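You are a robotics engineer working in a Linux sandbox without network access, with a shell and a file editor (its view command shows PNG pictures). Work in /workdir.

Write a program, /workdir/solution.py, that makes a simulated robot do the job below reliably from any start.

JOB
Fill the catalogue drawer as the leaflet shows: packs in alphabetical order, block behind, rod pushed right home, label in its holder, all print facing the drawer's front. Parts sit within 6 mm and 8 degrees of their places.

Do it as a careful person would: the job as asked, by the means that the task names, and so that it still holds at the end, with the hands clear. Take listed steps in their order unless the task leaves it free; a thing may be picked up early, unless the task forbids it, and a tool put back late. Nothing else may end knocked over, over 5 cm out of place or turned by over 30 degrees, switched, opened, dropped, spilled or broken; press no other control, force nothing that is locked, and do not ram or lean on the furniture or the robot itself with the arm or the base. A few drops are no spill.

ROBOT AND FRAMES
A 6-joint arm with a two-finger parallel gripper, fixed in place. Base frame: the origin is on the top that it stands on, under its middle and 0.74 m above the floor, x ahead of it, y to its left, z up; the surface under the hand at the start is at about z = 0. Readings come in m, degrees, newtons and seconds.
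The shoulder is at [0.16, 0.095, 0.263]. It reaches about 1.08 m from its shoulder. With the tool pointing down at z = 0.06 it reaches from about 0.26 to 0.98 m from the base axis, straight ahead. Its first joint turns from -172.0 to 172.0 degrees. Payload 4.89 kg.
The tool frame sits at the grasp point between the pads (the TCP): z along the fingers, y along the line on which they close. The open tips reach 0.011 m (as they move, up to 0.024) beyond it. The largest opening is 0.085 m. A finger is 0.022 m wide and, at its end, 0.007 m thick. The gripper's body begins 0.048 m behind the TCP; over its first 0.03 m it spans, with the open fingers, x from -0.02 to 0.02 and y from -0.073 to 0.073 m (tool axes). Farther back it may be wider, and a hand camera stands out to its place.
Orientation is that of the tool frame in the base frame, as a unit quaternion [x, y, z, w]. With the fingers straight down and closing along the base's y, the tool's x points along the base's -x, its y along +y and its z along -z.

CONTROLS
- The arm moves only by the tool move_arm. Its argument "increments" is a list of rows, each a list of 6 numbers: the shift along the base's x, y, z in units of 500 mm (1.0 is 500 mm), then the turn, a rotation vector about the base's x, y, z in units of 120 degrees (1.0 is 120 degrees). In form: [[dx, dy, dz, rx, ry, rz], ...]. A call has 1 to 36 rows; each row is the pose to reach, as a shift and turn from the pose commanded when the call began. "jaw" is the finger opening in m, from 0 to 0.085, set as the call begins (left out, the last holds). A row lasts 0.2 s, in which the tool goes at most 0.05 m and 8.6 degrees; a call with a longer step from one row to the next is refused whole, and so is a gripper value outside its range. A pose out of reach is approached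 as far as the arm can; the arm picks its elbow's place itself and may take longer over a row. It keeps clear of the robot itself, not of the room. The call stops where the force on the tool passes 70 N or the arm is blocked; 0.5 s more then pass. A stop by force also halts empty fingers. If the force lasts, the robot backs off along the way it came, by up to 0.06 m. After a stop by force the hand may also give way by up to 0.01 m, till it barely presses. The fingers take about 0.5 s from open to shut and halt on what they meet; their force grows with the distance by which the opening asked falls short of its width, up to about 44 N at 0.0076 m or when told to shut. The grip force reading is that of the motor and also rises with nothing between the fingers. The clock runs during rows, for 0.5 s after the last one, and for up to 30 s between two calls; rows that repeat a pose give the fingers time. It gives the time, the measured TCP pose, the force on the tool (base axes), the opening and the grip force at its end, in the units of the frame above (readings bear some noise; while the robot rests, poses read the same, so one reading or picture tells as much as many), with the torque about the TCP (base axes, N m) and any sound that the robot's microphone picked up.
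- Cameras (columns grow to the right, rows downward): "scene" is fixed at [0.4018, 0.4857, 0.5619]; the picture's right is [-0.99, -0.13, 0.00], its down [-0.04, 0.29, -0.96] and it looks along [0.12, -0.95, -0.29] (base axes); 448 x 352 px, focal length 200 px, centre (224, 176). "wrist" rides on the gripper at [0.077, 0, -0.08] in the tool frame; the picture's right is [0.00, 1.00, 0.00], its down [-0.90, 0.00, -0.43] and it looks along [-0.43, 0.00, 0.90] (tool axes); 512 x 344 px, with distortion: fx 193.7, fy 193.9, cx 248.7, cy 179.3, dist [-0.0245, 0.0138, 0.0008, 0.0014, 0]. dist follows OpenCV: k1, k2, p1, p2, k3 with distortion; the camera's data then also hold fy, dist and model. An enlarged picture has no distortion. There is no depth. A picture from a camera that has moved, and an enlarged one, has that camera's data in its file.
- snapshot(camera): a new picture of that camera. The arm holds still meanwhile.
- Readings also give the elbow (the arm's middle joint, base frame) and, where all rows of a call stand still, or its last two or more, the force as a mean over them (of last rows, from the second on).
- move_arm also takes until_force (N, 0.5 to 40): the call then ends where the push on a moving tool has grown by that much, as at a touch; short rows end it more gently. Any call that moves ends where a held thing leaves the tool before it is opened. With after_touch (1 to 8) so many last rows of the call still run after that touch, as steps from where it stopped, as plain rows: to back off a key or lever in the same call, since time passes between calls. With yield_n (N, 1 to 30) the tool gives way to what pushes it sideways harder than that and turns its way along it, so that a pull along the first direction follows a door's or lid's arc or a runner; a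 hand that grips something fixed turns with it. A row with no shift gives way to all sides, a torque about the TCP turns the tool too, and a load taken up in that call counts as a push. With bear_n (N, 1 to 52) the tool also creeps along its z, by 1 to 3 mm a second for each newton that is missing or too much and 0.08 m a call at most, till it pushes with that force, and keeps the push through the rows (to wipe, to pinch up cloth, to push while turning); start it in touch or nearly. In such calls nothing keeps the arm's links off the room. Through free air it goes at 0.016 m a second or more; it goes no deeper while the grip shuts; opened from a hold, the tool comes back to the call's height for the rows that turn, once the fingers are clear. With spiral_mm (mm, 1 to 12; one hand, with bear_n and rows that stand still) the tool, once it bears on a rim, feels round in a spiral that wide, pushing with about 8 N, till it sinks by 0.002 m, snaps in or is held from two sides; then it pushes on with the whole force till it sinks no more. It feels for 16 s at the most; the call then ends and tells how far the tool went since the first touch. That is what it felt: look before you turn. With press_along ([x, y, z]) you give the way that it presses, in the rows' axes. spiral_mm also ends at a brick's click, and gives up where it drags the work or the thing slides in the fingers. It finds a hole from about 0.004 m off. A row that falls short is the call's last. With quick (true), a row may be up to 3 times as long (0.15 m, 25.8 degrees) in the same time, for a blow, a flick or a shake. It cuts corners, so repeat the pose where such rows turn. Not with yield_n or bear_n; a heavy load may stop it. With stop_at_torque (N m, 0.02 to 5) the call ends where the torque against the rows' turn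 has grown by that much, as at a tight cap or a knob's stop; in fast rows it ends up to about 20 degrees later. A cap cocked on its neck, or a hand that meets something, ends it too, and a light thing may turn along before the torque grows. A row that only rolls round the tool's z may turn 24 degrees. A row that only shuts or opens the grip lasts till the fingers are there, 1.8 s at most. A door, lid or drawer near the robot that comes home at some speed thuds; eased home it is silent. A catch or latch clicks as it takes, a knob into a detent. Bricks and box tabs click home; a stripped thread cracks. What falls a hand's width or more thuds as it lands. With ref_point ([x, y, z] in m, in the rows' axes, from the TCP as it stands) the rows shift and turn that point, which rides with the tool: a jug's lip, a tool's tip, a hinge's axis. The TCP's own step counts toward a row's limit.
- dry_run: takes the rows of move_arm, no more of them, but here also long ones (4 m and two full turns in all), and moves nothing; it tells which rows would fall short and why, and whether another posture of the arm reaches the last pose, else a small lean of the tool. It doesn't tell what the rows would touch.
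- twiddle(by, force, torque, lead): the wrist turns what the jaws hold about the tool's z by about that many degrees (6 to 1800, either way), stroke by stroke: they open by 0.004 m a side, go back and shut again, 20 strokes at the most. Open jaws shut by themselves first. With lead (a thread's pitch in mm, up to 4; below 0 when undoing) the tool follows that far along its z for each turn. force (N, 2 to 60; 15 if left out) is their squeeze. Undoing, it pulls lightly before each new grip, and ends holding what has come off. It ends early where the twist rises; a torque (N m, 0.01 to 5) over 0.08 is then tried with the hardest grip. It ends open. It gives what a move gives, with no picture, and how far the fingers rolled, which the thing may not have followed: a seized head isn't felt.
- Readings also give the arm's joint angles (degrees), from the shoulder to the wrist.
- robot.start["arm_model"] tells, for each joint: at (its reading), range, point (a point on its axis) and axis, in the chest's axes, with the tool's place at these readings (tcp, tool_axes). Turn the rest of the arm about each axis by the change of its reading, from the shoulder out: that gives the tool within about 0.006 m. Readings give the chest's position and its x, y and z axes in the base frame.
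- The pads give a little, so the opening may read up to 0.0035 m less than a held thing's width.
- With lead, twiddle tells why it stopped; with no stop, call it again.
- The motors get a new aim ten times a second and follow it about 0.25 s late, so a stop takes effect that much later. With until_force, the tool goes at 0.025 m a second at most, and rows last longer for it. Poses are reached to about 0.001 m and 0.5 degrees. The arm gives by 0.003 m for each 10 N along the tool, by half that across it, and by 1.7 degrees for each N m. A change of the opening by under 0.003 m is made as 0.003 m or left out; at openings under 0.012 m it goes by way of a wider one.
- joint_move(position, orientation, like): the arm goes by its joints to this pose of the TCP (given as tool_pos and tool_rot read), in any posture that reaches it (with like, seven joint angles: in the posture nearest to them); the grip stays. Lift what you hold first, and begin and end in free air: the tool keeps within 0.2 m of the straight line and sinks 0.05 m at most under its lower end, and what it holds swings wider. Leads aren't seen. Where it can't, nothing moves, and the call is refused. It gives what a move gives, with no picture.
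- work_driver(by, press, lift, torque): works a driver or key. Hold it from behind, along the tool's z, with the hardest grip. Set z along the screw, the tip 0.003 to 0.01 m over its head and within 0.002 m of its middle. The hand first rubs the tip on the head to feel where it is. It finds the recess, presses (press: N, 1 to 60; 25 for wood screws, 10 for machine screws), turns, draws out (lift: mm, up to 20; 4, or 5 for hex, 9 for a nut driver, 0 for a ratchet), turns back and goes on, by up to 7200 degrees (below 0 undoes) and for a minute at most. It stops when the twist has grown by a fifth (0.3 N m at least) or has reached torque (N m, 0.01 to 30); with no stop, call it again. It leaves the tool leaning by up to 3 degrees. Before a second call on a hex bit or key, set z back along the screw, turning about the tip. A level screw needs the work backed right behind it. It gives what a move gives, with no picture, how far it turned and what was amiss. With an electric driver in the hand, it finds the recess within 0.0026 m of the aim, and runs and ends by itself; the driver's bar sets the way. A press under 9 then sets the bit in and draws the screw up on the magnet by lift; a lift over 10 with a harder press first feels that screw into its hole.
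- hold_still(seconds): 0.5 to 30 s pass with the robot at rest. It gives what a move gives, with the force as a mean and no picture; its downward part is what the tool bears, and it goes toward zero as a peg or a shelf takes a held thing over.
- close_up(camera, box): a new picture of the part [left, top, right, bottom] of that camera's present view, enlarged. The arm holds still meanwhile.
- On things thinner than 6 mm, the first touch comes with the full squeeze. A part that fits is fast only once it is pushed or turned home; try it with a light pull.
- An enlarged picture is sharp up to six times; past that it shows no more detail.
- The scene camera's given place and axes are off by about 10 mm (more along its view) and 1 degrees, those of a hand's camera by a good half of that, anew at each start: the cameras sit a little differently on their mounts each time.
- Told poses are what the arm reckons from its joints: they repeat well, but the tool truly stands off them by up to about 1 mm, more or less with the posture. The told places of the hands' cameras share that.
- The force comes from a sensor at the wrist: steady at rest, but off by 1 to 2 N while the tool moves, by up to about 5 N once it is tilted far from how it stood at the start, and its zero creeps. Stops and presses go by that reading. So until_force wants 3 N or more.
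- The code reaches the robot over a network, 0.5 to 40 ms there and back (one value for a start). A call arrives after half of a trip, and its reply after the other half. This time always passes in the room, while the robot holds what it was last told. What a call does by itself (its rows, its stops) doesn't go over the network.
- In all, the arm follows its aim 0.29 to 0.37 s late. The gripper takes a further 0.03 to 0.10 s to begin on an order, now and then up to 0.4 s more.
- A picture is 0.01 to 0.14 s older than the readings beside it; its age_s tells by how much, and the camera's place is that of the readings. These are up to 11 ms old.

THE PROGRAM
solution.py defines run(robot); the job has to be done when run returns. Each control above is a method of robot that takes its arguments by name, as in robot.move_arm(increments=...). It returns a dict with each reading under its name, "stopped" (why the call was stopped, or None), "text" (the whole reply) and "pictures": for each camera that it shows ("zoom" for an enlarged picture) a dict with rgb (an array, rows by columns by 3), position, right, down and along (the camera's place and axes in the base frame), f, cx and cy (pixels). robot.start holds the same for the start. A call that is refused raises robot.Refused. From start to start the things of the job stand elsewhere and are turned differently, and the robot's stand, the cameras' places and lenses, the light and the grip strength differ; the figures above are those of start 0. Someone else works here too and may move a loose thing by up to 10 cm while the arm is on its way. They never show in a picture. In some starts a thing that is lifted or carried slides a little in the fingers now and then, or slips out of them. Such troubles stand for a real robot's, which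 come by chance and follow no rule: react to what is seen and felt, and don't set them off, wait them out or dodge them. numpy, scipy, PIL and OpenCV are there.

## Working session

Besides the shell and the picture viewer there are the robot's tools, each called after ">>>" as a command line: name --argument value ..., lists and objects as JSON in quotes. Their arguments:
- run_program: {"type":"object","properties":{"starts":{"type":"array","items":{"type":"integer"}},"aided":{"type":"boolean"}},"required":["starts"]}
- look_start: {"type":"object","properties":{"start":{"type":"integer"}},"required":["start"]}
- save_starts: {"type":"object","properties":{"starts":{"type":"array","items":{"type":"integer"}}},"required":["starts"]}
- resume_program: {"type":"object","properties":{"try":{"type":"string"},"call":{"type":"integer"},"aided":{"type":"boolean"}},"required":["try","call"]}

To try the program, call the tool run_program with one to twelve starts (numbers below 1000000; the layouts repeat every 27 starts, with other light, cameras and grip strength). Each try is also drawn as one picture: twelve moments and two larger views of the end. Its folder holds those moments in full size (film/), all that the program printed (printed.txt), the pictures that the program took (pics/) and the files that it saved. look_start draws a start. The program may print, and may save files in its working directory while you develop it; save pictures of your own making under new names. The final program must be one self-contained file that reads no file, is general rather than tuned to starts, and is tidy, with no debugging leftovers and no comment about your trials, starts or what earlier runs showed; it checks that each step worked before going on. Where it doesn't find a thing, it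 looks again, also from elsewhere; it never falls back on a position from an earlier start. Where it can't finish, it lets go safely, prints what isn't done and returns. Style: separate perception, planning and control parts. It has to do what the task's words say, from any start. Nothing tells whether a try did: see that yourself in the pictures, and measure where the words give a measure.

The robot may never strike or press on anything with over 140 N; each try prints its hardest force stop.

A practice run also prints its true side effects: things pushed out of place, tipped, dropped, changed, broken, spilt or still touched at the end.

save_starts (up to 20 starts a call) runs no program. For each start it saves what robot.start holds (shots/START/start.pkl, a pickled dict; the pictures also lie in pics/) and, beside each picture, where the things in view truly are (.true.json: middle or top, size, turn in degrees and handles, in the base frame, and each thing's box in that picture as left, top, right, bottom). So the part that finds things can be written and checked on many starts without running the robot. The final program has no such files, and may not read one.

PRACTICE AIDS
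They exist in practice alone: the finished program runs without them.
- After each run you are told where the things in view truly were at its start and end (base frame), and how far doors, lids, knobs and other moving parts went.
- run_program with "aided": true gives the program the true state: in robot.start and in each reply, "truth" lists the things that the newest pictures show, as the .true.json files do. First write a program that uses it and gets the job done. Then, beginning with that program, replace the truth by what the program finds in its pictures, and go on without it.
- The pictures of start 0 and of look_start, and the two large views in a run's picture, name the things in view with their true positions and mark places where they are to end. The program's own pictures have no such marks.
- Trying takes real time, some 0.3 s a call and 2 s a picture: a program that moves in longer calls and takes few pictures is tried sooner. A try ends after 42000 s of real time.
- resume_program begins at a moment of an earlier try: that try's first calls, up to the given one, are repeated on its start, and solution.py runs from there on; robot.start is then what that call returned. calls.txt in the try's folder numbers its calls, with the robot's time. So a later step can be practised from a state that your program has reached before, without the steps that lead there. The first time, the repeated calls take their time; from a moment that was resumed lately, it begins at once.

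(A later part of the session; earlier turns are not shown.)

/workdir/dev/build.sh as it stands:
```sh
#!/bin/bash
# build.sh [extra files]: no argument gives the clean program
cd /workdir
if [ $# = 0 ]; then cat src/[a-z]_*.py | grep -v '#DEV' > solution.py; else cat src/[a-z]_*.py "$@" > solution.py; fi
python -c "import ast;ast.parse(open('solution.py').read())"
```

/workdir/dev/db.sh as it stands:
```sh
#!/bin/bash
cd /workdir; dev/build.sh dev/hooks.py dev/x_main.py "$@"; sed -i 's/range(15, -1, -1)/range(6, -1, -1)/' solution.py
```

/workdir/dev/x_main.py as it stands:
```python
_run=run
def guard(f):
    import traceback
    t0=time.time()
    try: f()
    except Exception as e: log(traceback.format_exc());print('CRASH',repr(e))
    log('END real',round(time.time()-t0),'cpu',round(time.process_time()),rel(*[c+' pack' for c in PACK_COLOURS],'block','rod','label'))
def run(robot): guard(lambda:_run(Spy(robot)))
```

```bash
cd /workdir && cat src/d_plan.py
```

```text
# ============================================================================
# Planning
# ============================================================================

CRUISE = 0.115  # height at which the hand and its load pass over everything loose
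OPEN = 0.085


class Kinematics:
    """Closed-form kinematics of the arm, elbow up; sizes are taken from its model."""

    def __init__(self, start):
        model = start["arm_model"]
        point = np.array(model["point"]) + start["chest position"]
        tcp = np.array(model["tcp"]) + start["chest position"]
        side = np.array(model["axis"][1])
        in_plane = np.eye(3) - np.outer(side, side)
        self.shoulder = point[0]
        self.upper = np.linalg.norm(in_plane @ (point[3] - point[1]))
        self.fore = np.linalg.norm(in_plane @ (point[4] - point[3]))
        self.offset = side @ (point[5] - point[0])
        self.wrist = abs((tcp - point[5]) @ model["axis"][5])
        self.hand = abs((tcp - point[5]) @ model["axis"][6])
        limits = np.delete(np.array(model["range"]), 2, axis=0)
        self.low = np.maximum(limits[:, 0] + 2.0, [-180, -180, 14, -180, 20, -180])
        self.high = np.minimum(limits[:, 1] - 2.0, [120, 180, 180, 280, 160, 180])

    def joints(self, pose, strict=True):
        """Joint angles that give this tool pose; if there are none, None (strict) or the nearest."""
        centre = pose[:3, 3] - self.hand * pose[:3, 2] - self.shoulder
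        radius = max(np.hypot(centre[0], centre[1]), self.offset)
        swing = bearing(centre) - np.degrees(np.arcsin(self.offset / radius))
        m = (turn("z", -swing) @ pose @ DOWN)[:3, :3]
        pitch = np.arctan2(m[0, 2], m[2, 2])
        out = np.sqrt(radius ** 2 - self.offset ** 2) - self.wrist * np.cos(pitch)
        high = centre[2] + self.wrist * np.sin(pitch)
        cosine = (out ** 2 + high ** 2 - self.upper ** 2 - self.fore ** 2) / (2 * self.upper * self.fore)
        if strict and (cosine >= 1 or radius < self.offset + 0.04):
            return None
        cosine = np.clip(cosine, -1, 1)
        elbow = np.arccos(cosine)
        lift = np.arctan2(out, high) - np.arctan2(self.fore * np.sin(elbow), self.upper + self.fore * cosine)
        angles = np.degrees([0, lift, elbow, lift + elbow - pitch, np.pi / 2 + np.arcsin(np.clip(m[1, 2], -1, 1)),
                             -np.arctan2(m[1, 0], m[1, 1])])
        angles[0] = swing
        return angles if not strict or np.all((angles >= self.low) & (angles <= self.high)) else None

    def chain(self, angles):
        """The tool pose, and the places of the elbow and the three wrist joints."""
        swing, lift, elbow, bend, tilt, roll = angles
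        at_elbow = frame(position=self.shoulder) @ turn("z", swing) @ turn("y", lift) @ shift(z=self.upper)
        first = at_elbow @ turn("y", elbow) @ shift(z=self.fore) @ turn("y", -bend)
        second = first @ shift(y=self.offset)
        third = second @ shift(x=self.wrist)
        tool = third @ turn("x", 90 - tilt) @ turn("z", -roll) @ DOWN @ shift(z=self.hand)
        return tool, np.array([link[:3, 3] for link in (at_elbow, first, second, third)])

    def pose(self, angles):
        return self.chain(angles)[0]


@functools.lru_cache(64)
def hand_balls(gap):
    """Balls (x, y, z, radius) in the tool frame that outline the gripper and its camera."""
    half, tip = gap / 2 / MM, tip_reach(gap) / MM
    finger = [(11, out, up) for out in (0, 7) for up in (0, 9, 18, 28)]
    finger += [(7, 14.5, up) for up in (8, 18, 30)] + [(19.5, 3, 38), (19.5, 18, 40), (19.5, 33, 48), (19.5, 10, 55)]
    balls = [(x, side * (half + out), tip - up, 0) for wide, out, up in finger
             for x in (-wide, 0, wide) for side in (-1, 1)]
    balls += [(0, y, -68, 23) for y in (-52, -26, 0, 26, 52)] + [(0, y, -95, 25) for y in (-48, 48)]
    balls += [(-38, 0, -88, 23), (83, 0, -92, 20), (55, 0, -112, 22)]
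    return np.array(balls + [(0, 0, z, 46) for z in (-115, -150, -190)]) * MM


def lowest(pose, balls):
    return (apply(pose, balls[:, :3])[:, 2] - balls[:, 3]).min()


class Room:
    """The free space for the arm, at one finger opening and perhaps with a thing in the hand."""

    def __init__(self, world, kinematics, gap, held=None, in_hand=None, ignore=()):
        self.kinematics, self.balls = kinematics, hand_balls(gap)
        self.fingers = len(self.balls)
        if held is not None:
            load = np.c_[apply(in_hand, held.shape.points), np.abs(held.shape.radii)]
            self.balls = np.vstack([self.balls, load[::1 + len(load) // 110]])
        self.distances = Boxes(world.solids(held, *ignore) + world.bounds()).distances

    def lowest(self, pose):
        return lowest(pose, self.balls)

    def clearance(self, pose):
        """The least gap of hand, load and arm at this tool pose; below zero if it cannot be taken."""
        angles = self.kinematics.joints(pose)
        if angles is None:
            return -1.0
        elbow, first, second, third = self.kinematics.chain(angles)[1]
        links = np.vstack([np.linspace(elbow, first, 7), second, third])
        hand, radii = apply(pose, self.balls[:, :3]), self.balls[:, 3]
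        upper_arm = np.linspace(self.kinematics.shoulder, elbow, 8) + second - first
        to_self = np.linalg.norm(hand[:, None] - upper_arm, axis=2).min(1) - radii - 0.08
        return min((self.distances(hand) - radii).min(), to_self.min(),
                   self.distances(np.vstack([links, upper_arm[4:]])).min() - 0.078,
                   (hand[:, 2] - radii)[:self.fingers].min(), links[:, 2].min() - 0.09)

    def along(self, *poses):
        """The least clearance on straight lines through these poses."""
        least = min(self.clearance(pose) for pose in poses)
        for first, second in zip(poses, poses[1:]):
            for share in np.linspace(0, 1, 2 + int(apart(first, second)[0] / 0.012))[1:-1]:
                if least < 0:
                    return least
                least = min(least, self.clearance(blend(first, second, share)))
        return least

    def way_out(self, pose, margin=MM, height=CRUISE):
        """Poses that lead from this one up to cruising height, or None."""
        if self.clearance(pose) < margin:
            return None
        rise = max(height + 0.006 - self.lowest(pose), 0.02)
        outward = unit((pose[:3, 3] - self.kinematics.shoulder) * (1, 1, 0))
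        backward = -pose[:3, 2] * (1, 1, 0)
        asides = (rise * backward, 0 * outward, -0.08 * outward, 0.08 * outward)
        options = [(lead, rise * UP + aside) for lead in (0.015 * UP, -0.025 * pose[:3, 2]) for aside in asides]
        options += [(0.015 * UP, 0.025 * UP + 0.7 * aside, rise * UP + aside)
                    for aside in (0.08 * outward, 0.15 * outward, 0.15 * backward)]
        for offsets in options:
            way = [frame(position=offset) @ pose for offset in offsets]
            if self.clearance(way[-1]) > 0.008 and self.along(pose, *way) >= margin:
                return way
        return None

    def routes(self, start, goal):
        """Free ways, as lists of poses, between two poses at cruising height; the plainest first."""
        if self.clearance(goal) < 0:
            return
        ends = [self.kinematics.joints(start, strict=False), self.kinematics.joints(goal)]
        slack = [(pose, min(self.clearance(pose), self.lowest(pose) - CRUISE + 0.02) - 3 * MM) for pose in (start, goal)]

        def free(pose):
            margin = min(0.015, *(gap + 0.1 * apart(pose, end)[0] for end, gap in slack))
            return min(self.clearance(pose), self.lowest(pose) - CRUISE + 0.02) > margin

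        def leg(first, second):
            poses = [self.kinematics.pose(angles) for angles in
                     np.linspace(first, second, 3 + int(np.abs((second - first) * (1, 1, 1, 0.5, 0.5, 0.3)).max() / 1.5))]
            return poses if all(free(pose) for pose in poses[::5] + poses) else None

        def detours():
            yield []
            for height in (0.04, 0.1, 0.2):
                yield [self.kinematics.joints(shift(z=height) @ self.kinematics.pose(np.mean(ends, axis=0)))]
                yield [self.kinematics.joints(shift(z=height) @ pose) for pose in (start, goal)]
            for lift, elbow in ((5, 88), (-8, 108)):
                tucked = [np.array([np.clip(end[0], -70, 90), lift, elbow, lift + elbow, 90, end[5]]) for end in ends]
                yield tucked
            generator = np.random.default_rng(0)
            for _ in range(150):
                yield [end + (high - end) * generator.uniform(-0.2, 1.2, 6) + generator.normal(0, 6, 6)
                       for end, high in zip(ends, tucked)]

        for vias in detours():
            if all(via is not None for via in vias):
                stops = [ends[0], *vias, ends[1]]
                legs = list(itertools.takewhile(bool, map(leg, stops, stops[1:])))
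                if len(legs) == len(vias) + 1:
                    yield [pose for poses in legs for pose in poses[1:]]


class Grip:
    """A way to hold a thing: the tool's pose on it, and the width between the pads.

    The fingers come down tilted about their closing line and rolled about the thing's length.
    A thing with a foot (y, z from the seat) rocks on it into line with rolled pads as they shut.
    For a thin thing, the fingertips feel their way down to what it lies on.
    """

    def __init__(self, seat, width, depth, tilt=0, roll=0, spare=0.016, cost=0.0, foot=None, thin=False):
        edge, below = foot or (0, 0)
        sway = below * np.sin(np.radians(abs(roll)))
        level = seat @ turn("y", tilt) @ DOWN @ shift(z=depth + 0.7 * sway - tip_reach(width))
        self.approach = about(seat @ shift(0, -np.sign(roll) * edge, -below), turn("x", roll)) @ level
        self.hold = level if foot else self.approach
        self.width, self.roll, self.thin = width, roll, thin
        self.opening = min(width + spare + 2 * sway, OPEN)
        self.cost = cost + abs(tilt) / 15 + abs(roll) / (3 if foot else 15) + (spare < 0.012)

    def in_hand(self, tool, pose):
        """How a thing sits in the tool frame once the pads, shut on it at these poses, have centred it."""
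        return from_twist(to_twist(inverse(tool) @ pose @ self.approach) * (1, 0, 1, 0, 1, 0)) @ inverse(self.hold)

    def suits(self, pose):
        """Whether the fingers point well down, and the hand clears the table, when the thing has this pose."""
        tool = pose @ self.approach
        return tool[2, 2] < -0.48 and lowest(tool, hand_balls(self.opening)) > MM


def sides(x, z, headings=(0, 180)):
    """Seats for a grip at a point of a thing, with the camera on either side."""
    return [shift(x, 0, z) @ turn("z", heading) for heading in headings]


def pack_grips():
    """From above; the shallow ones reach into a narrow gap."""
    return [Grip(seat, PACK_THICKNESS, (depth - abs(tilt) / 10) * MM, tilt, roll, spare, 12 - depth, (0.012, PACK_HEIGHT))
            for seat in sides(0, PACK_HEIGHT) for tilt in (0, 10, -10, 20, -20, 30, -30)
            for roll in (0, 6, -6, 12, -12, 18, -18) for depth, spare in ((12, 0.018), (12, 0.008), (7, 0.005))]


def block_grips():
    return [Grip(seat, width, 15 * MM, tilt, roll, cost=cost, foot=(0.012, BLOCK_HEIGHT))
            for headings, width, cost, rolls in (((0, 180), 18 * MM, 0, (0, 8, -8)), ((90, 270), 32 * MM, 1, [0]))
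            for seat in sides(0, BLOCK_HEIGHT, headings) for tilt in (0, 12, -12, 24, -24) for roll in rolls]


def follower_grips():
    """Deep on the block's handle, to move it along the drawer."""
    return [Grip(seat, 18 * MM, (18 - abs(tilt) / 5) * MM, tilt, spare=0.012)
            for seat in sides(0, BLOCK_HEIGHT) for tilt in (0, 12, -12, 24, -24)]


def label_grips():
    return [Grip(seat, 2 * MM, (10 - abs(tilt) / 10) * MM, tilt, roll, foot=(0, LABEL_HEIGHT))
            for seat in sides(0, LABEL_HEIGHT) for tilt in (0, 10, -10, 20, -20, 30, -30) for roll in (0, 4, -4, 8, -8)]


def rod_grips():
    """For threading: near the middle, with the camera over the point."""
    return [Grip(*sides(x, 0, [180]), 5 * MM, 3.3 * MM + deeper - abs(tilt) * 0.2 * MM, tilt, roll, cost=-200 * deeper)
            for x, tilt in ((0, 0), (-0.008, 10)) for roll in (0, 12, -12, 24, -24) for deeper in (0, 4 * MM)]


def knob_grips():
    """The hand leans back, so that the camera clears the drawer."""
    return [Grip(*sides(-0.09, 0, [heading]), 16 * MM, 2 * MM, tilt)
            for heading, tilt in ((180, 15), (180, 25), (0, 0), (0, -10), (0, -20))]


def drawer_grips():
    """On the front's top, beside the label and across from the first tab."""
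    return [Grip(shift(y=INNER_FRONT / 2) @ seat, INNER_FRONT, (11 - abs(tilt) / 5) * MM, tilt, spare=0.012)
            for seat in sides(0.05, FRONT_HEIGHT) for tilt in (0, 15, -15)]


def edge_grips(width, slants):
    """For a lying label: across this width of it, with the fingers' lowest corners down on the table."""
    return [Grip(shift(z=LABEL_HEIGHT / 2) @ turn("x", face) @ seat @ shift(x=-4 * MM * np.sign(tilt)), width,
                 (0.6 - 11 * np.sin(np.radians(abs(tilt)))) / np.cos(np.radians(tilt)) * MM, tilt, thin=True)
            for face in (90, -90) for seat in sides(0, 0, (90, 270) if width == LABEL_WIDTH else (0, 180))
            for tilt in slants]


def lying_label_grips():
    """Those at a slant from its printed side and top, which can stand it up in its holder."""
    return [grip for grip in edge_grips(LABEL_WIDTH, (35, -35, 44, -44, 52, -52)) if grip.hold[1, 2] > 0 > grip.hold[2, 2]]


def shifting_grips(world, thing):
    """Grips for carrying a thing that lies awkwardly. One at a slant can also turn it by a quarter."""
    slants = (0, 20, -20, 35, -35, 45, -45, 58, -58)
    if thing is world.label:
        return edge_grips(LABEL_WIDTH, (*slants, 52, -52)) + edge_grips(LABEL_HEIGHT, slants[:5]) + [
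            Grip(half @ seat, 2 * MM, 8 * MM, tilt) for half in (np.eye(4), half_turns(LABEL_HEIGHT)[0])
            for seat in sides(0, LABEL_HEIGHT) for tilt in slants[:3]]
    if thing is world.rod:
        return [Grip(seat, 5 * MM, depth * MM - 11 * MM * np.tan(np.radians(abs(tilt))), tilt, roll, spare,
                     cost=(20 + 2 * abs(tilt)) * abs(x + 0.03) - depth / 2)
                for x in (-0.06, -0.03, 0, 0.03) for seat in sides(x, 0) for depth in (3, 5, 7) for tilt in slants
                for roll, spare in ((0, 0.016), (10, 0.007), (-10, 0.007), (24, 0.016), (-24, 0.016))
                ] + [Grip(seat, 16 * MM, 4 * MM, tilt) for seat in sides(-0.088, 0) for tilt in slants[:3]]
    (_, (half, _, height)), tab = thing.shape.solids[:2]
    grips, middle = [], shift(z=height / 2)
    for angle, aside, seat in itertools.product(range(0, 360, 15), (0, -0.03, 0.03), sides(0, 0)):
        ray = turn("y", angle) @ shift(x=aside)
        inside = (np.abs(apply(ray, np.outer(np.arange(75) * MM, UP))) < (half, 1, height / 2)).all(1)
        if inside.sum() > 20:
            reach = np.flatnonzero(inside)[-1] * MM
            grips += [Grip(middle @ ray @ shift(z=reach) @ seat, PACK_THICKNESS, depth, 0, roll, spare, 20 * abs(aside))
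                      for depth, spare, roll in ((0.02, 0.016, 0), (0.01, 0.006, 0), (0.009, 0.016, 18), (0.009, 0.016, -18))]
    for x, face, seat, tilt in itertools.product((0, -0.02, 0.02, -0.04, 0.04), (90, -90), sides(0, 0), slants):
        grip = Grip(shift(x) @ middle @ turn("x", face) @ seat, height, MM, tilt, cost=20 * abs(x))
        hangs_down = apply(inverse(grip.hold), thing.shape.corners)[:, 2].min() > -0.04
        if hangs_down and abs(grip.hold[0, 3] - tab[:, 0].mean()) > 0.031:
            grips.append(grip)
    if thing is world.block:
        grips += [Grip(seat, width, MM, tilt, cost=-abs(tilt) / 15 + abs(abs(tilt) - 45) / 30)
                  for headings, width in (((0, 180), 18 * MM), ((90, 270), 32 * MM))
                  for seat in sides(0, 0.08, headings) for tilt in (*slants, 75, -75, 90, -90, 110, -110)]
    return grips


def stages(world, thing):
    """Ways to set a thing down, the handiest first. The label is turned face up by letting it topple."""
    if thing is world.label:
        toppling = shift(z=2 * MM) @ turn("x", -14)
        return (FACE_UP,), (toppling, toppling @ half_turns(LABEL_HEIGHT)[1]), (FACE_DOWN,)
    return (thing.stances[-1:],) if thing is world.rod else (thing.stances, ON_END, FLAT)


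def slot(rank):
    """Where the pack of this rank, or after them the block, stands in the drawer."""
    return shift(0, INNER_FRONT + (12.8 + 24.8 * rank) * MM, FLOOR)


def rod_at(inserted, droop=0):
    """The rod in the drawer's frame, with this length of it past the front's face; its knob may hang down."""
    hole = shift(0, INNER_FRONT / 2, HOLE_HEIGHT) @ turn("x", droop)
    return hole @ shift(y=inserted - ROD_HALF - INNER_FRONT / 2) @ turn("z", 90)


ROD_STARTED, ROD_THREADED, ROD_HOME = 47 * MM, 152 * MM, 2 * ROD_HALF - KNOB_LENGTH
DROOP = 3.5  # of a rod that is only started in its hole
LABEL_PLACE = shift(0, HOLDER_MIDDLE, HOLDER_SEAT)
LABEL_OVERRUN = 7 * MM  # how far past its place the label may go in feeling for the holder's side


def pack_course(rank):
    """A pack goes in leaning back on its heel, which leaves room for the finger before it."""
    leaning, room = slot(rank) @ about(shift(y=PACK_THICKNESS / 2), turn("x", -12)), (24 if rank < 4 else 13) * MM
    return [shift(0, back, up) @ leaning for back, up in ((room + 0.003, CRUISE), (room, 0.003), (0, 0.003), (0, 0.001))]


def block_course():
    """The block comes down over the back wall, which is lower than the packs, and then moves up to them."""
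    return [shift(0, back, up) @ slot(5) for back, up in
            ((0.014, CRUISE), (0.014, 0.06), (0.0008, 0.057), (0.0008, 0.003), (0, 0.003), (0, 0.001))]


def rod_course():
    """The rod is first held over the drawer, from where the camera sees both."""
    return [shift(z=up) @ rod_at(inserted) for inserted, up in
            ((0.1, CRUISE + 0.02), (-0.035, CRUISE), (-0.035, 0), (-0.005, 0), (ROD_STARTED, 0))]


def knob_course():
    return [rod_at(ROD_STARTED - 8 * MM, DROOP), rod_at(ROD_STARTED), rod_at(ROD_THREADED)]


def label_course():
    """The label is first stood on the front's top, which shows where its lower edge is. Then it dips one
    corner into the holder, runs along to the holder's side, turns level about that corner and goes down."""
    dipped = LABEL_PLACE @ about(shift(x=LABEL_WIDTH / 2), turn("y", 11))
    return [*(shift(0, INNER_FRONT / 2, FRONT_HEIGHT + up) for up in (0.028, -0.005)),
            *(shift(x * MM, y * MM, up * MM) @ dipped for x, y, up in
              ((-9, -2.5, 42), (-9, -2.5, 25.5), (-9, 1.3, 25.5), (LABEL_OVERRUN / MM, 1.3, 25.5))),
            *(shift(0, -0.4 * MM, up * MM) @ LABEL_PLACE for up in (25.5, 12.5))]


def press_courses():
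    """Tool poses that press the label down with the shut fingertips."""
    return [[shift(0, -0.006, HOLDER_SEAT + LABEL_HEIGHT + up) @ turn("z", heading) @ DOWN @ shift(z=-tip_reach(0))
             for up in (0.035, 0.0005)] for heading in (0, 180, 90, 270)]


def push_courses():
    """Tool poses that push the knob with the shut fingertips' edge; the hand leans back to pass under the pull."""
    edges = [turn("x", 25) @ shift(y=-11 * MM) @ turn("z", heading) @ DOWN @ shift(z=-tip_reach(0)) for heading in (-90, 90)]
    return [[shift(0, inserted - 2 * ROD_HALF, HOLE_HEIGHT - 0.5 * MM) @ edge
             for inserted in (ROD_THREADED - 0.012, ROD_HOME + 4 * MM)] for edge in edges]


def trials(across, other, weight):
    """Pairs of offsets (given in mm) at which to feel for an opening, the likeliest first."""
    return np.array(sorted(itertools.product(across, other), key=lambda pair: np.hypot(weight * pair[0], pair[1]))) * MM


class Planner:
    """Chooses views, grips and places that the arm can take."""

    def __init__(self, world, kinematics):
        self.world, self.kinematics = world, kinematics
        self.failed_grasps = []

    def room(self, gap, held=None, in_hand=None, ignore=()):
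        return Room(self.world, self.kinematics, gap, held, in_hand, ignore)

    def travel(self, start, goal):
        """A measure of how far the joints turn."""
        first, second = self.kinematics.joints(start, strict=False), self.kinematics.joints(goal)
        return np.inf if second is None else np.abs(second - first) @ (1, 1, 1, 1, 1, 0.5) / 200

    def lookouts(self, heading):
        """High poses from which the camera overlooks the table in this direction."""
        return [shift(*self.kinematics.shoulder[:2]) @ turn("z", heading) @ shift(out, 0, 0.46)
                @ turn("y", -9) @ turn("z", -90) @ DOWN @ turn("y", 8) for out in (0.46, 0.4, 0.34)]

    def views(self, room, start, mount, target, screens, wanted=UP, distance=0.27, heading=None):
        """Tool poses from which the camera sees the target, those nearest to the wanted side first."""
        options = []
        ways = [unit(wanted), UP] + [(turn("z", round_) @ turn("y", lean))[:3, 2]
                                     for lean in (15, 30, 45) for round_ in range(0, 360, 30)]
        for way, extra in itertools.product(ways, (0, 0.06, 0.14)):
            eye = target + way * (distance + extra)
            screened = hidden(target[None], eye, screens)[0]
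            tipped = from_twist(np.r_[eye, unit(np.cross(UP, way)) * np.arccos(min(way[2], 1))])
            for spin in range(0, 360, 30):
                pose = tipped @ turn("z", spin) @ DOWN @ turn("y", 8) @ frame(position=-mount[:3, 3])
                cost = 6 * np.linalg.norm(way - ways[0]) + 10 * extra + 20 * screened
                cost += self.travel(start, pose) + (0 if heading is None else abs(wrap(spin - heading)) / 30)
                options.append((cost, pose))
        return (pose for _, pose in sorted(options, key=lambda option: option[0])
                if room.lowest(pose) > CRUISE and room.clearance(pose) > 0.02)

    def pick(self, thing, pose, grip):
        """The ways (empty, loaded) out from this grip on the thing at this pose, or None."""
        tool = pose @ grip.approach
        failures = sum(np.all(np.less(apart(tool, failed), (0.015, 20))) for failed in self.failed_grasps)
        if self.kinematics.joints(tool) is None or failures > 1:
            return None
        now, thing.pose = thing.pose, pose
        room, thing.pose = self.room(grip.opening), now
        empty = room.way_out(tool, height=max(CRUISE, apply(pose, thing.shape.corners)[:, 2].max() + 0.02))
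        if empty is None:
            return None
        raised = shift(z=0.012) @ tool
        loaded = self.room(grip.width, thing, inverse(grip.hold)).way_out(raised, -2 * MM)
        return loaded and (empty, [raised, *loaded])

    def can_skim(self, room, start, goal):
        """Whether the hand can go straight from one low pose to the other without tipping its load."""
        level = np.abs(start[2, :3] - goal[2, :3]).max() < 0.05
        return level and self.travel(start, goal) < 0.8 and room.along(start, goal) > 2 * MM

    def delivers(self, thing, grip, course):
        """Whether the thing, held so, can follow its course in the drawer's frame."""
        world = self.world
        poses = [world.drawer.pose @ step @ grip.hold for step in course]
        room = self.room(grip.width, thing, inverse(grip.hold), world.with_(world.drawer))
        return (room.along(*poses) > 0.004 and
                self.room(grip.width, ignore=[thing]).clearance(poses[-1]) > -2 * MM)

    def choose_grip(self, start, thing, pose, grips, serves):
        """The handiest grip that can be taken at this pose and that serves the purpose, or None."""
        for grip in sorted(grips, key=lambda grip: grip.cost + self.travel(start, pose @ grip.approach)):
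            if self.pick(thing, pose, grip) and serves(grip):
                return grip
        return None

    def push(self, thing, courses):
        """Tool poses for the first of these courses that the shut fingers can take, from cruising height on, or None."""
        room = self.room(0, ignore=[thing])
        for course in courses:
            poses = [self.world.drawer.pose @ step for step in course]
            way = room.along(*poses) > -2 * MM and room.way_out(poses[0])
            if way:
                return way[::-1] + poses
        return None

    def can_deliver(self, thing, grips, course):
        return any(self.delivers(thing, grip, course) for grip in plainest(grips, 12) if not grip.roll)

    def detour(self, thing, serving):
        """Grips and a spot that bring the thing a step nearer to being taken with a serving grip, or None."""
        grips, onward = shifting_grips(self.world, thing), serving
        takeable = functools.cache(lambda grip: self.pick(thing, thing.pose, grip))

        def steepest(choice, *poses):
            steep = [grip for grip in choice if all(grip.suits(pose) for pose in poses)]
            return sorted(steep, key=lambda grip: grip.cost + 8 * max((pose @ grip.hold)[2, 2] for pose in poses))

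        for stances in stages(self.world, thing):
            for stance in stances:
                usable = list(itertools.islice(filter(takeable, steepest(grips, thing.pose, stance)), 6))
                next_grips = steepest(onward, stance)[:6]
                for spot in itertools.islice(self.spots(thing, [stance], 0.035), 2500 if usable else 0):
                    fitting = [grip for grip in usable if self.pick(thing, spot, grip)]
                    if fitting and any(self.pick(thing, spot, grip) for grip in next_grips):
                        return fitting, spot
            onward = [grip for grip in grips if any((pose @ grip.hold)[2, 2] < -0.7 for pose in thing.stances + stances)]
        return None

    def drag(self, thing):
        """The shut fingers' way down onto a hemmed-in thing, and the shift that gives it more room; or None."""
        room, outline = self.room(0, ignore=[thing]), apply(shift(z=4 * MM) @ thing.pose, thing.shape.points[::3])

        def crowding(offset):
            gaps = np.array([room.distances(outline + offset * share) for share in np.linspace(0.1, 1, 10)])
            return np.exp(-gaps[-1] / 0.02).mean() + 100 * np.mean(gaps < -MM)

        offset = min(((self.world.drawer.pose @ turn("z", heading))[:3, 0] * length
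                      for heading in range(0, 360, 15) for length in (0.012, 0.024, 0.036)), key=crowding)
        spots = apply(thing.pose, thing.shape.spots)
        for spot in sorted(spots, key=lambda spot: 0.2 * np.linalg.norm(spot - thing.middle) - spot[2])[:12]:
            for heading in (0, 90, 180, 270):
                tool = frame(self.world.drawer.pose[:3, :3], spot) @ turn("z", heading) @ DOWN @ shift(z=-tip_reach(0))
                way = room.along(tool, frame(position=offset) @ tool) > 0 and room.way_out(tool, 0)
                if way:
                    return [*way[::-1], shift(z=-5 * MM) @ tool], offset
        return None

    def can_thread(self):
        rod = self.world.rod
        return (self.can_deliver(rod, knob_grips(), knob_course()) and
                self.can_deliver(rod, rod_grips(), rod_course()) and bool(self.push(rod, push_courses())))

    def slide(self, spot):
        """A grip and the drawer's poses for sliding it over the table to this spot, or None."""
        drawer, group = self.world.drawer, self.world.with_(self.world.drawer)
        middle = frame(position=drawer.shape.middle)
        poses = [blend(drawer.pose @ middle, spot @ middle, share) @ inverse(middle) for share in np.linspace(0, 1, 16)]
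        for grip in sorted(drawer_grips(), key=lambda grip: grip.cost):
            tools = [pose @ grip.hold for pose in poses]
            if self.room(grip.width, drawer, inverse(grip.hold), group).along(*tools) > 4 * MM:
                rolls = [self.kinematics.joints(tool)[5] for tool in tools]
                if np.abs(np.diff(rolls)).max() < 90:
                    return grip, poses
        return None

    def handy_spot(self, is_handy):
        """The nearest spot to which the drawer can be slid and where this test holds."""
        drawer, now = self.world.drawer, self.world.drawer.pose
        for spot in self.spots(drawer, drawer.stances, 0.05):
            self.world.put(drawer, spot)
            handy = is_handy()
            self.world.put(drawer, now)
            if handy and self.slide(spot):
                return spot
        raise Setback("there is no room to work at the drawer", drawer)

    def spots(self, thing, stances, margin):
        """Free poses on the table for the thing, the least move first; all lie where things have been seen."""
        others = self.room(0, ignore=self.world.with_(thing) if thing is self.world.drawer else [thing])
        centred = [shift(*-apply(stance, thing.shape.middle)[:2]) @ stance for stance in stances]
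        outline = thing.shape.points[::1 + len(thing.shape.points) // 120]
        middle, facing = thing.middle[:2], bearing(thing.pose[:3, 0])
        steps = itertools.product(np.arange(-12, 13) * 0.03, np.arange(-12, 13) * 0.03, range(-180, 180, 15))
        for x, y, angle in sorted(steps, key=lambda step: np.hypot(*step[:2]) + abs(step[2]) / 1000):
            place = middle + (x, y)
            for stance in centred if self.world.in_work_area(np.r_[place, 0], 0.02) else ():
                spot = shift(*place) @ turn("z", facing + angle) @ stance
                if others.distances(apply(spot, outline)).min() > margin:
                    yield spot


def plainest(grips, count=4):
    return sorted(grips, key=lambda grip: grip.cost)[:count]
```

```bash
cd /workdir && cp -r src dev/src_v3 && dev/db.sh && sed -i 's/range(6, -1, -1)/range(11, -1, -1)/' solution.py && wc -l solution.py && du -sh runs && df -h . | tail -1
```

```text
2406 solution.py
2.7G	runs
/dev/vda        252G  4.1G   78G   6% /
```

>>> run_program --starts '[135,136,137,138,139,140,141,142,143,144,145,146]' --aided true

```text
start 135: the program ran to its end; ended at 686 s after 346 calls; force stops 0; side effects: none; picture: runs/054_start135/film.png
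truly, at the start (base frame, m): oak catalogue drawer middle [0.543, -0.336, 0.048], turned -92.0 degrees; red card pack middle [0.288, -0.414, 0.046], turned -53.0 degrees; yellow card pack middle [0.765, -0.104, 0.046], turned 139.0 degrees; green card pack middle [0.744, -0.416, 0.046], turned -21.0 degrees; blue card pack middle [0.766, -0.224, 0.046], turned 147.0 degrees; purple card pack middle [0.955, -0.332, 0.046], turned -156.0 degrees; follower block middle [0.779, -0.309, 0.048], turned 177.0 degrees; brass card rod middle [0.254, -0.103, 0.02], turned -85.0 degrees; drawer label middle [0.151, -0.313, 0.022], turned -149.0 degrees
truly, at the end (base frame, m): oak catalogue drawer middle [0.547, -0.338, 0.048], turned -91.0 degrees; red card pack middle [0.5, -0.336, 0.052], turned -91.0 degrees; yellow card pack middle [0.524, -0.338, 0.052], turned -91.0 degrees; green card pack middle [0.55, -0.338, 0.052], turned -91.0 degrees; blue card pack middle [0.575, -0.339, 0.052], turned -91.0 degrees; purple card pack middle [0.599, -0.34, 0.052], turned -91.0 degrees; follower block middle [0.623, -0.34, 0.054], turned 89.0 degrees; brass card rod middle [0.547, -0.338, 0.017], turned -91.0 degrees; drawer label middle [0.467, -0.335, 0.081], turned -92.0 degrees; catalogue leaflet middle [0.567, -0.581, 0.133], turned 176.0 degrees; slotted label stand middle [0.151, -0.313, 0.007], turned -149.0 degrees
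The drawer is filled.

start 136: the program ran to its end; ended at 670 s after 370 calls; force stops 0; side effects: none; picture: runs/054_start136/film.png
truly, at the start (base frame, m): oak catalogue drawer middle [0.293, 0.511, 0.048], turned 8.0 degrees; red card pack middle [0.317, 0.22, 0.046], turned -64.0 degrees; yellow card pack middle [0.197, 0.859, 0.046], turned -7.0 degrees; green card pack middle [0.409, 0.775, 0.046], turned -78.0 degrees; blue card pack middle [0.106, 0.659, 0.046], turned -111.0 degrees; purple card pack middle [0.327, 0.892, 0.046], turned -97.0 degrees; follower block middle [0.271, 0.741, 0.048], turned -85.0 degrees; brass card rod middle [0.173, 0.178, 0.02], turned -34.0 degrees; drawer label middle [0.497, 0.12, 0.022], turned -89.0 degrees; rod rest middle [0.173, 0.178, 0.012], turned -124.0 degrees
truly, at the end (base frame, m): oak catalogue drawer middle [0.293, 0.513, 0.048], turned 9.0 degrees; red card pack middle [0.298, 0.466, 0.052], turned 9.0 degrees; yellow card pack middle [0.296, 0.49, 0.052], turned 9.0 degrees; green card pack middle [0.293, 0.514, 0.052], turned 9.0 degrees; blue card pack middle [0.289, 0.538, 0.052], turned 9.0 degrees; purple card pack middle [0.285, 0.567, 0.052], turned 9.0 degrees; follower block middle [0.28, 0.591, 0.054], turned -171.0 degrees; brass card rod middle [0.292, 0.513, 0.017], turned 9.0 degrees; drawer label middle [0.305, 0.434, 0.081], turned 8.0 degrees; catalogue leaflet middle [0.576, 0.387, 0.133], turned -84.0 degrees; slotted label stand middle [0.497, 0.12, 0.007], turned -89.0 degrees; rod rest middle [0.173, 0.178, 0.012], turned -124.0 degrees
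The drawer is filled.

start 137: the program ran to its end; ended at 714 s after 347 calls; force stops 0; side effects: none; picture: runs/054_start137/film.png
truly, at the start (base frame, m): oak catalogue drawer middle [0.547, -0.306, 0.048], turned 124.0 degrees; red card pack middle [0.351, -0.339, 0.046], turned -123.0 degrees; yellow card pack middle [0.898, -0.101, 0.046], turned -121.0 degrees; green card pack middle [0.833, -0.442, 0.046], turned 10.0 degrees; blue card pack middle [0.782, -0.228, 0.046], turned 163.0 degrees; purple card pack middle [0.913, -0.356, 0.046], turned -155.0 degrees; follower block middle [0.755, -0.328, 0.048], turned -137.0 degrees; brass card rod middle [0.38, -0.117, 0.02], turned -62.0 degrees; drawer label middle [0.106, -0.279, 0.022], turned 162.0 degrees; slotted label stand middle [0.106, -0.279, 0.007], turned 162.0 degrees; catalogue leaflet middle [0.524, -0.601, 0.133], turned 178.0 degrees
truly, at the end (base frame, m): oak catalogue drawer middle [0.544, -0.307, 0.048], turned 124.0 degrees; red card pack middle [0.581, -0.282, 0.052], turned 124.0 degrees; yellow card pack middle [0.562, -0.296, 0.052], turned 124.0 degrees; green card pack middle [0.54, -0.31, 0.052], turned 124.0 degrees; blue card pack middle [0.521, -0.323, 0.052], turned 124.0 degrees; purple card pack middle [0.501, -0.337, 0.052], turned 124.0 degrees; follower block middle [0.48, -0.35, 0.054], turned -56.0 degrees; brass card rod middle [0.544, -0.308, 0.017], turned 124.0 degrees; drawer label middle [0.61, -0.263, 0.081], turned 124.0 degrees; rod rest middle [0.379, -0.117, 0.012], turned -152.0 degrees; catalogue leaflet middle [0.524, -0.601, 0.133], turned 178.0 degrees
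The drawer is filled.

start 138: the program ran to its end; ended at 744 s after 370 calls; force stops 0; side effects: none; picture: runs/054_start138/film.png
truly, at the start (base frame, m): oak catalogue drawer middle [0.551, -0.315, 0.048], turned 23.0 degrees; red card pack middle [0.322, -0.293, 0.046], turned -135.0 degrees; yellow card pack middle [0.893, -0.103, 0.046], turned -149.0 degrees; green card pack middle [0.748, -0.428, 0.046], turned 21.0 degrees; blue card pack middle [0.669, -0.118, 0.046], turned 122.0 degrees; purple card pack middle [0.924, -0.442, 0.046], turned 76.0 degrees; follower block middle [0.794, -0.242, 0.048], turned 179.0 degrees; brass card rod middle [0.37, -0.124, 0.02], turned -99.0 degrees; drawer label middle [0.218, -0.274, 0.022], turned -173.0 degrees
truly, at the end (base frame, m): oak catalogue drawer middle [0.551, -0.317, 0.048], turned 25.0 degrees; red card pack middle [0.57, -0.358, 0.052], turned 25.0 degrees; yellow card pack middle [0.561, -0.336, 0.052], turned 25.0 degrees; green card pack middle [0.551, -0.314, 0.052], turned 25.0 degrees; blue card pack middle [0.54, -0.293, 0.052], turned 25.0 degrees; purple card pack middle [0.529, -0.268, 0.052], turned 25.0 degrees; follower block middle [0.518, -0.246, 0.054], turned 25.0 degrees; brass card rod middle [0.551, -0.316, 0.017], turned 25.0 degrees; drawer label middle [0.585, -0.389, 0.081], turned 25.0 degrees; catalogue leaflet middle [0.475, -0.606, 0.133], turned 179.0 degrees; rod rest middle [0.37, -0.123, 0.012], turned 171.0 degrees
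The drawer is filled.

start 139: the program ran to its end; ended at 714 s after 361 calls; force stops 0; side effects: none; picture: runs/054_start139/film.png
truly, at the start (base frame, m): oak catalogue drawer middle [0.178, 0.38, 0.048], turned 82.0 degrees; red card pack middle [0.35, 0.226, 0.046], turned -60.0 degrees; yellow card pack middle [0.156, 0.778, 0.046], turned 119.0 degrees; green card pack middle [0.327, 0.681, 0.046], turned -89.0 degrees; blue card pack middle [0.048, 0.563, 0.046], turned -139.0 degrees; purple card pack middle [0.376, 0.702, 0.046], turned -95.0 degrees; follower block middle [0.254, 0.609, 0.048], turned -65.0 degrees; brass card rod middle [0.216, 0.135, 0.02], turned -12.0 degrees; drawer label middle [0.328, 0.104, 0.022], turned -87.0 degrees; catalogue leaflet middle [0.551, 0.428, 0.133], turned -82.0 degrees; rod rest middle [0.216, 0.135, 0.012], turned -102.0 degrees
truly, at the end (base frame, m): oak catalogue drawer middle [0.177, 0.38, 0.048], turned 68.0 degrees; red card pack middle [0.22, 0.362, 0.052], turned 68.0 degrees; yellow card pack middle [0.198, 0.372, 0.052], turned 68.0 degrees; green card pack middle [0.174, 0.38, 0.052], turned 69.0 degrees; blue card pack middle [0.152, 0.389, 0.052], turned 69.0 degrees; purple card pack middle [0.129, 0.399, 0.052], turned 69.0 degrees; follower block middle [0.106, 0.407, 0.054], turned 69.0 degrees; brass card rod middle [0.176, 0.38, 0.016], turned 69.0 degrees; drawer label middle [0.251, 0.35, 0.081], turned 68.0 degrees; rod rest middle [0.216, 0.135, 0.012], turned -102.0 degrees; slotted label stand middle [0.328, 0.104, 0.007], turned -87.0 degrees; catalogue leaflet middle [0.551, 0.428, 0.133], turned -82.0 degrees
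The drawer is filled.

start 140: the program ran to its end; ended at 856 s after 432 calls; force stops 0; side effects: none; picture: runs/054_start140/film.png
truly, at the start (base frame, m): oak catalogue drawer middle [0.33, 0.431, 0.048], turned 92.0 degrees; red card pack middle [0.268, 0.101, 0.046], turned -82.0 degrees; yellow card pack middle [0.23, 0.744, 0.046], turned 92.0 degrees; green card pack middle [0.4, 0.654, 0.046], turned -101.0 degrees; blue card pack middle [0.22, 0.558, 0.046], turned 165.0 degrees; purple card pack middle [0.281, 0.826, 0.046], turned 90.0 degrees; follower block middle [0.323, 0.611, 0.048], turned -83.0 degrees; brass card rod middle [0.154, 0.182, 0.02], turned -38.0 degrees; drawer label middle [0.476, 0.1, 0.022], turned -72.0 degrees
truly, at the end (base frame, m): oak catalogue drawer middle [0.332, 0.431, 0.048], turned 93.0 degrees; red card pack middle [0.377, 0.434, 0.052], turned 93.0 degrees; yellow card pack middle [0.353, 0.433, 0.052], turned 93.0 degrees; green card pack middle [0.329, 0.43, 0.052], turned 93.0 degrees; blue card pack middle [0.303, 0.429, 0.052], turned 93.0 degrees; purple card pack middle [0.278, 0.427, 0.052], turned 93.0 degrees; follower block middle [0.254, 0.427, 0.054], turned 93.0 degrees; brass card rod middle [0.331, 0.431, 0.017], turned 93.0 degrees; drawer label middle [0.411, 0.435, 0.081], turned 93.0 degrees; catalogue leaflet middle [0.59, 0.491, 0.133], turned -103.0 degrees; slotted label stand middle [0.476, 0.1, 0.007], turned -72.0 degrees
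The drawer is filled.

start 141: the program ran to its end; ended at 667 s after 411 calls; force stops 0; side effects: none; picture: runs/054_start141/film.png
truly, at the start (base frame, m): oak catalogue drawer middle [0.51, -0.313, 0.048], turned -146.0 degrees; red card pack middle [0.283, -0.324, 0.046], turned -162.0 degrees; yellow card pack middle [0.86, -0.16, 0.046], turned 155.0 degrees; green card pack middle [0.737, -0.392, 0.046], turned -157.0 degrees; blue card pack middle [0.648, -0.09, 0.046], turned 3.0 degrees; purple card pack middle [0.923, -0.285, 0.046], turned -165.0 degrees; follower block middle [0.724, -0.306, 0.048], turned 166.0 degrees; brass card rod middle [0.215, -0.225, 0.02], turned -74.0 degrees; drawer label middle [0.176, -0.326, 0.022], turned 173.0 degrees; rod rest middle [0.215, -0.226, 0.012], turned -164.0 degrees
truly, at the end (base frame, m): oak catalogue drawer middle [0.507, -0.303, 0.048], turned -143.0 degrees; red card pack middle [0.495, -0.287, 0.052], turned -134.0 degrees; yellow card pack middle [0.86, -0.16, 0.046], turned 155.0 degrees; green card pack middle [0.402, -0.172, 0.046], turned 36.0 degrees; blue card pack middle [0.648, -0.09, 0.046], turned 3.0 degrees; purple card pack middle [0.923, -0.285, 0.046], turned -165.0 degrees; follower block middle [0.724, -0.306, 0.048], turned 166.0 degrees; brass card rod middle [0.215, -0.225, 0.02], turned -74.0 degrees; drawer label middle [0.176, -0.326, 0.022], turned 173.0 degrees; rod rest middle [0.215, -0.226, 0.012], turned -164.0 degrees; slotted label stand middle [0.176, -0.326, 0.007], turned 173.0 degrees; catalogue leaflet middle [0.507, -0.584, 0.133], turned -175.0 degrees
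Gave up because the red pack met something on its way in. Not done: filing the red pack, filing the yellow pack, filing the green pack, filing the blue pack, filing the purple pack, filing the block, starting the rod, threading the rod, pushing the rod home, closing up the packs, fitting the label, putting the drawer back, the last check.

start 142: the program ran to its end; ended at 963 s after 506 calls; force stops 0; side effects: none; picture: runs/054_start142/film.png
truly, at the start (base frame, m): oak catalogue drawer middle [0.349, 0.441, 0.048], turned 69.0 degrees; red card pack middle [0.366, 0.258, 0.046], turned -158.0 degrees; yellow card pack middle [0.176, 0.914, 0.046], turned 127.0 degrees; green card pack middle [0.409, 0.701, 0.046], turned -55.0 degrees; blue card pack middle [0.163, 0.617, 0.046], turned 92.0 degrees; purple card pack middle [0.317, 0.876, 0.046], turned -118.0 degrees; follower block middle [0.23, 0.698, 0.048], turned 81.0 degrees; brass card rod middle [0.239, 0.171, 0.02], turned -9.0 degrees; drawer label middle [0.463, 0.189, 0.022], turned -82.0 degrees
truly, at the end (base frame, m): oak catalogue drawer middle [0.349, 0.441, 0.048], turned 68.0 degrees; red card pack middle [0.391, 0.425, 0.052], turned 68.0 degrees; yellow card pack middle [0.368, 0.433, 0.052], turned 68.0 degrees; green card pack middle [0.345, 0.441, 0.052], turned 68.0 degrees; blue card pack middle [0.323, 0.451, 0.052], turned 68.0 degrees; purple card pack middle [0.3, 0.461, 0.052], turned 68.0 degrees; follower block middle [0.277, 0.468, 0.054], turned 68.0 degrees; brass card rod middle [0.348, 0.441, 0.017], turned 68.0 degrees; drawer label middle [0.422, 0.411, 0.081], turned 68.0 degrees; catalogue leaflet middle [0.609, 0.466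, 0.133], turned -90.0 degrees; slotted label stand middle [0.463, 0.189, 0.007], turned -82.0 degrees; rod rest middle [0.239, 0.171, 0.012], turned -99.0 degrees
The drawer is filled.

start 143: the program did not end by itself; ended at 120 s after 81 calls; force stops 0; side effects: file pack is still touched; picture: runs/054_start143/film.png
truly, at the start (base frame, m): oak catalogue drawer middle [0.57, -0.305, 0.048], turned -153.0 degrees; red card pack middle [0.261, -0.335, 0.046], turned -85.0 degrees; yellow card pack middle [0.801, -0.155, 0.046], turned 170.0 degrees; green card pack middle [0.776, -0.409, 0.046], turned -5.0 degrees; blue card pack middle [0.727, -0.097, 0.046], turned -177.0 degrees; purple card pack middle [0.924, -0.263, 0.046], turned 88.0 degrees; follower block middle [0.809, -0.294, 0.048], turned 145.0 degrees; brass card rod middle [0.208, -0.181, 0.02], turned -120.0 degrees; drawer label middle [0.142, -0.287, 0.022], turned 166.0 degrees; rod rest middle [0.207, -0.18, 0.012], turned 150.0 degrees
truly, at the end (base frame, m): oak catalogue drawer middle [0.57, -0.305, 0.048], turned -153.0 degrees; red card pack middle [0.565, -0.295, 0.164], turned -153.0 degrees; green card pack middle [0.776, -0.409, 0.046], turned -5.0 degrees; purple card pack middle [0.924, -0.263, 0.046], turned 88.0 degrees; follower block middle [0.809, -0.294, 0.048], turned 145.0 degrees; brass card rod middle [0.208, -0.181, 0.02], turned -120.0 degrees; drawer label middle [0.142, -0.287, 0.022], turned 166.0 degrees; catalogue leaflet middle [0.541, -0.594, 0.133], turned -179.0 degrees; rod rest middle [0.207, -0.18, 0.012], turned 150.0 degrees

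start 144: the program ran to its end; ended at 750 s after 367 calls; force stops 0; side effects: none; picture: runs/054_start144/film.png
truly, at the start (base frame, m): oak catalogue drawer middle [0.516, -0.233, 0.048], turned -94.0 degrees; red card pack middle [0.392, -0.372, 0.046], turned -167.0 degrees; yellow card pack middle [0.892, -0.16, 0.046], turned -167.0 degrees; green card pack middle [0.815, -0.431, 0.046], turned 157.0 degrees; blue card pack middle [0.745, -0.172, 0.046], turned 37.0 degrees; purple card pack middle [0.91, -0.27, 0.046], turned 156.0 degrees; follower block middle [0.704, -0.32, 0.048], turned 153.0 degrees; brass card rod middle [0.26, -0.29, 0.02], turned -71.0 degrees
truly, at the end (base frame, m): oak catalogue drawer middle [0.52, -0.234, 0.048], turned -94.0 degrees; red card pack middle [0.474, -0.229, 0.052], turned -94.0 degrees; yellow card pack middle [0.498, -0.233, 0.052], turned -94.0 degrees; green card pack middle [0.523, -0.234, 0.052], turned -94.0 degrees; blue card pack middle [0.548, -0.235, 0.052], turned -94.0 degrees; purple card pack middle [0.572, -0.238, 0.052], turned -94.0 degrees; follower block middle [0.596, -0.238, 0.054], turned 86.0 degrees; brass card rod middle [0.521, -0.234, 0.017], turned -94.0 degrees; drawer label middle [0.44, -0.228, 0.081], turned -94.0 degrees; rod rest middle [0.259, -0.289, 0.012], turned -161.0 degrees; slotted label stand middle [0.279, -0.455, 0.007], turned -175.0 degrees
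The drawer is filled.

start 145: the program ran to its end; ended at 756 s after 383 calls; force stops 0; side effects: none; picture: runs/054_start145/film.png
truly, at the start (base frame, m): oak catalogue drawer middle [0.218, 0.546, 0.048], turned 54.0 degrees; red card pack middle [0.363, 0.322, 0.046], turned -34.0 degrees; yellow card pack middle [0.056, 0.863, 0.046], turned -71.0 degrees; green card pack middle [0.343, 0.743, 0.046], turned -57.0 degrees; blue card pack middle [0.045, 0.695, 0.046], turned -82.0 degrees; purple card pack middle [0.207, 0.952, 0.046], turned 156.0 degrees; follower block middle [0.149, 0.782, 0.048], turned -115.0 degrees; brass card rod middle [0.135, 0.22, 0.02], turned 7.0 degrees; drawer label middle [0.394, 0.226, 0.022], turned -110.0 degrees; slotted label stand middle [0.394, 0.226, 0.007], turned -110.0 degrees; rod rest middle [0.135, 0.22, 0.012], turned -83.0 degrees; catalogue leaflet middle [0.518, 0.605, 0.133], turned -88.0 degrees
truly, at the end (base frame, m): oak catalogue drawer middle [0.216, 0.547, 0.048], turned 41.0 degrees; red card pack middle [0.246, 0.512, 0.052], turned 41.0 degrees; yellow card pack middle [0.23, 0.53, 0.052], turned 41.0 degrees; green card pack middle [0.215, 0.548, 0.052], turned 41.0 degrees; blue card pack middle [0.199, 0.566, 0.052], turned 41.0 degrees; purple card pack middle [0.179, 0.588, 0.052], turned 41.0 degrees; follower block middle [0.163, 0.606, 0.054], turned -139.0 degrees; brass card rod middle [0.215, 0.548, 0.017], turned 41.0 degrees; drawer label middle [0.268, 0.486, 0.081], turned 41.0 degrees; catalogue leaflet middle [0.518, 0.605, 0.133], turned -88.0 degrees; slotted label stand middle [0.394, 0.226, 0.007], turned -110.0 degrees; rod rest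 middle [0.135, 0.22, 0.012], turned -83.0 degrees
The drawer is filled.

start 146: the program did not end by itself; ended at 117 s after 79 calls; force stops 0; side effects: file pack is still touched; picture: runs/054_start146/film.png
truly, at the start (base frame, m): oak catalogue drawer middle [0.25, 0.454, 0.048], turned -15.0 degrees; red card pack middle [0.323, 0.242, 0.046], turned 81.0 degrees; yellow card pack middle [0.107, 0.777, 0.046], turned -86.0 degrees; green card pack middle [0.451, 0.697, 0.046], turned -98.0 degrees; blue card pack middle [0.188, 0.721, 0.046], turned -71.0 degrees; purple card pack middle [0.353, 0.869, 0.046], turned 93.0 degrees; follower block middle [0.352, 0.719, 0.048], turned -85.0 degrees; brass card rod middle [0.247, 0.148, 0.02], turned 2.0 degrees; drawer label middle [0.341, 0.056, 0.022], turned -119.0 degrees; catalogue leaflet middle [0.611, 0.544, 0.133], turned -94.0 degrees; rod rest middle [0.247, 0.147, 0.012], turned -88.0 degrees
truly, at the end (base frame, m): oak catalogue drawer middle [0.25, 0.454, 0.048], turned -15.0 degrees; red card pack middle [0.248, 0.442, 0.161], turned -14.0 degrees; yellow card pack middle [0.107, 0.777, 0.046], turned -86.0 degrees; green card pack middle [0.451, 0.697, 0.046], turned -98.0 degrees; blue card pack middle [0.188, 0.721, 0.046], turned -71.0 degrees; purple card pack middle [0.353, 0.869, 0.046], turned 93.0 degrees; follower block middle [0.352, 0.719, 0.048], turned -85.0 degrees; brass card rod middle [0.247, 0.148, 0.02], turned 2.0 degrees; drawer label middle [0.341, 0.056, 0.022], turned -119.0 degrees; rod rest middle [0.247, 0.147, 0.012], turned -88.0 degrees; catalogue leaflet middle [0.611, 0.544, 0.133], turned -94.0 degrees
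```

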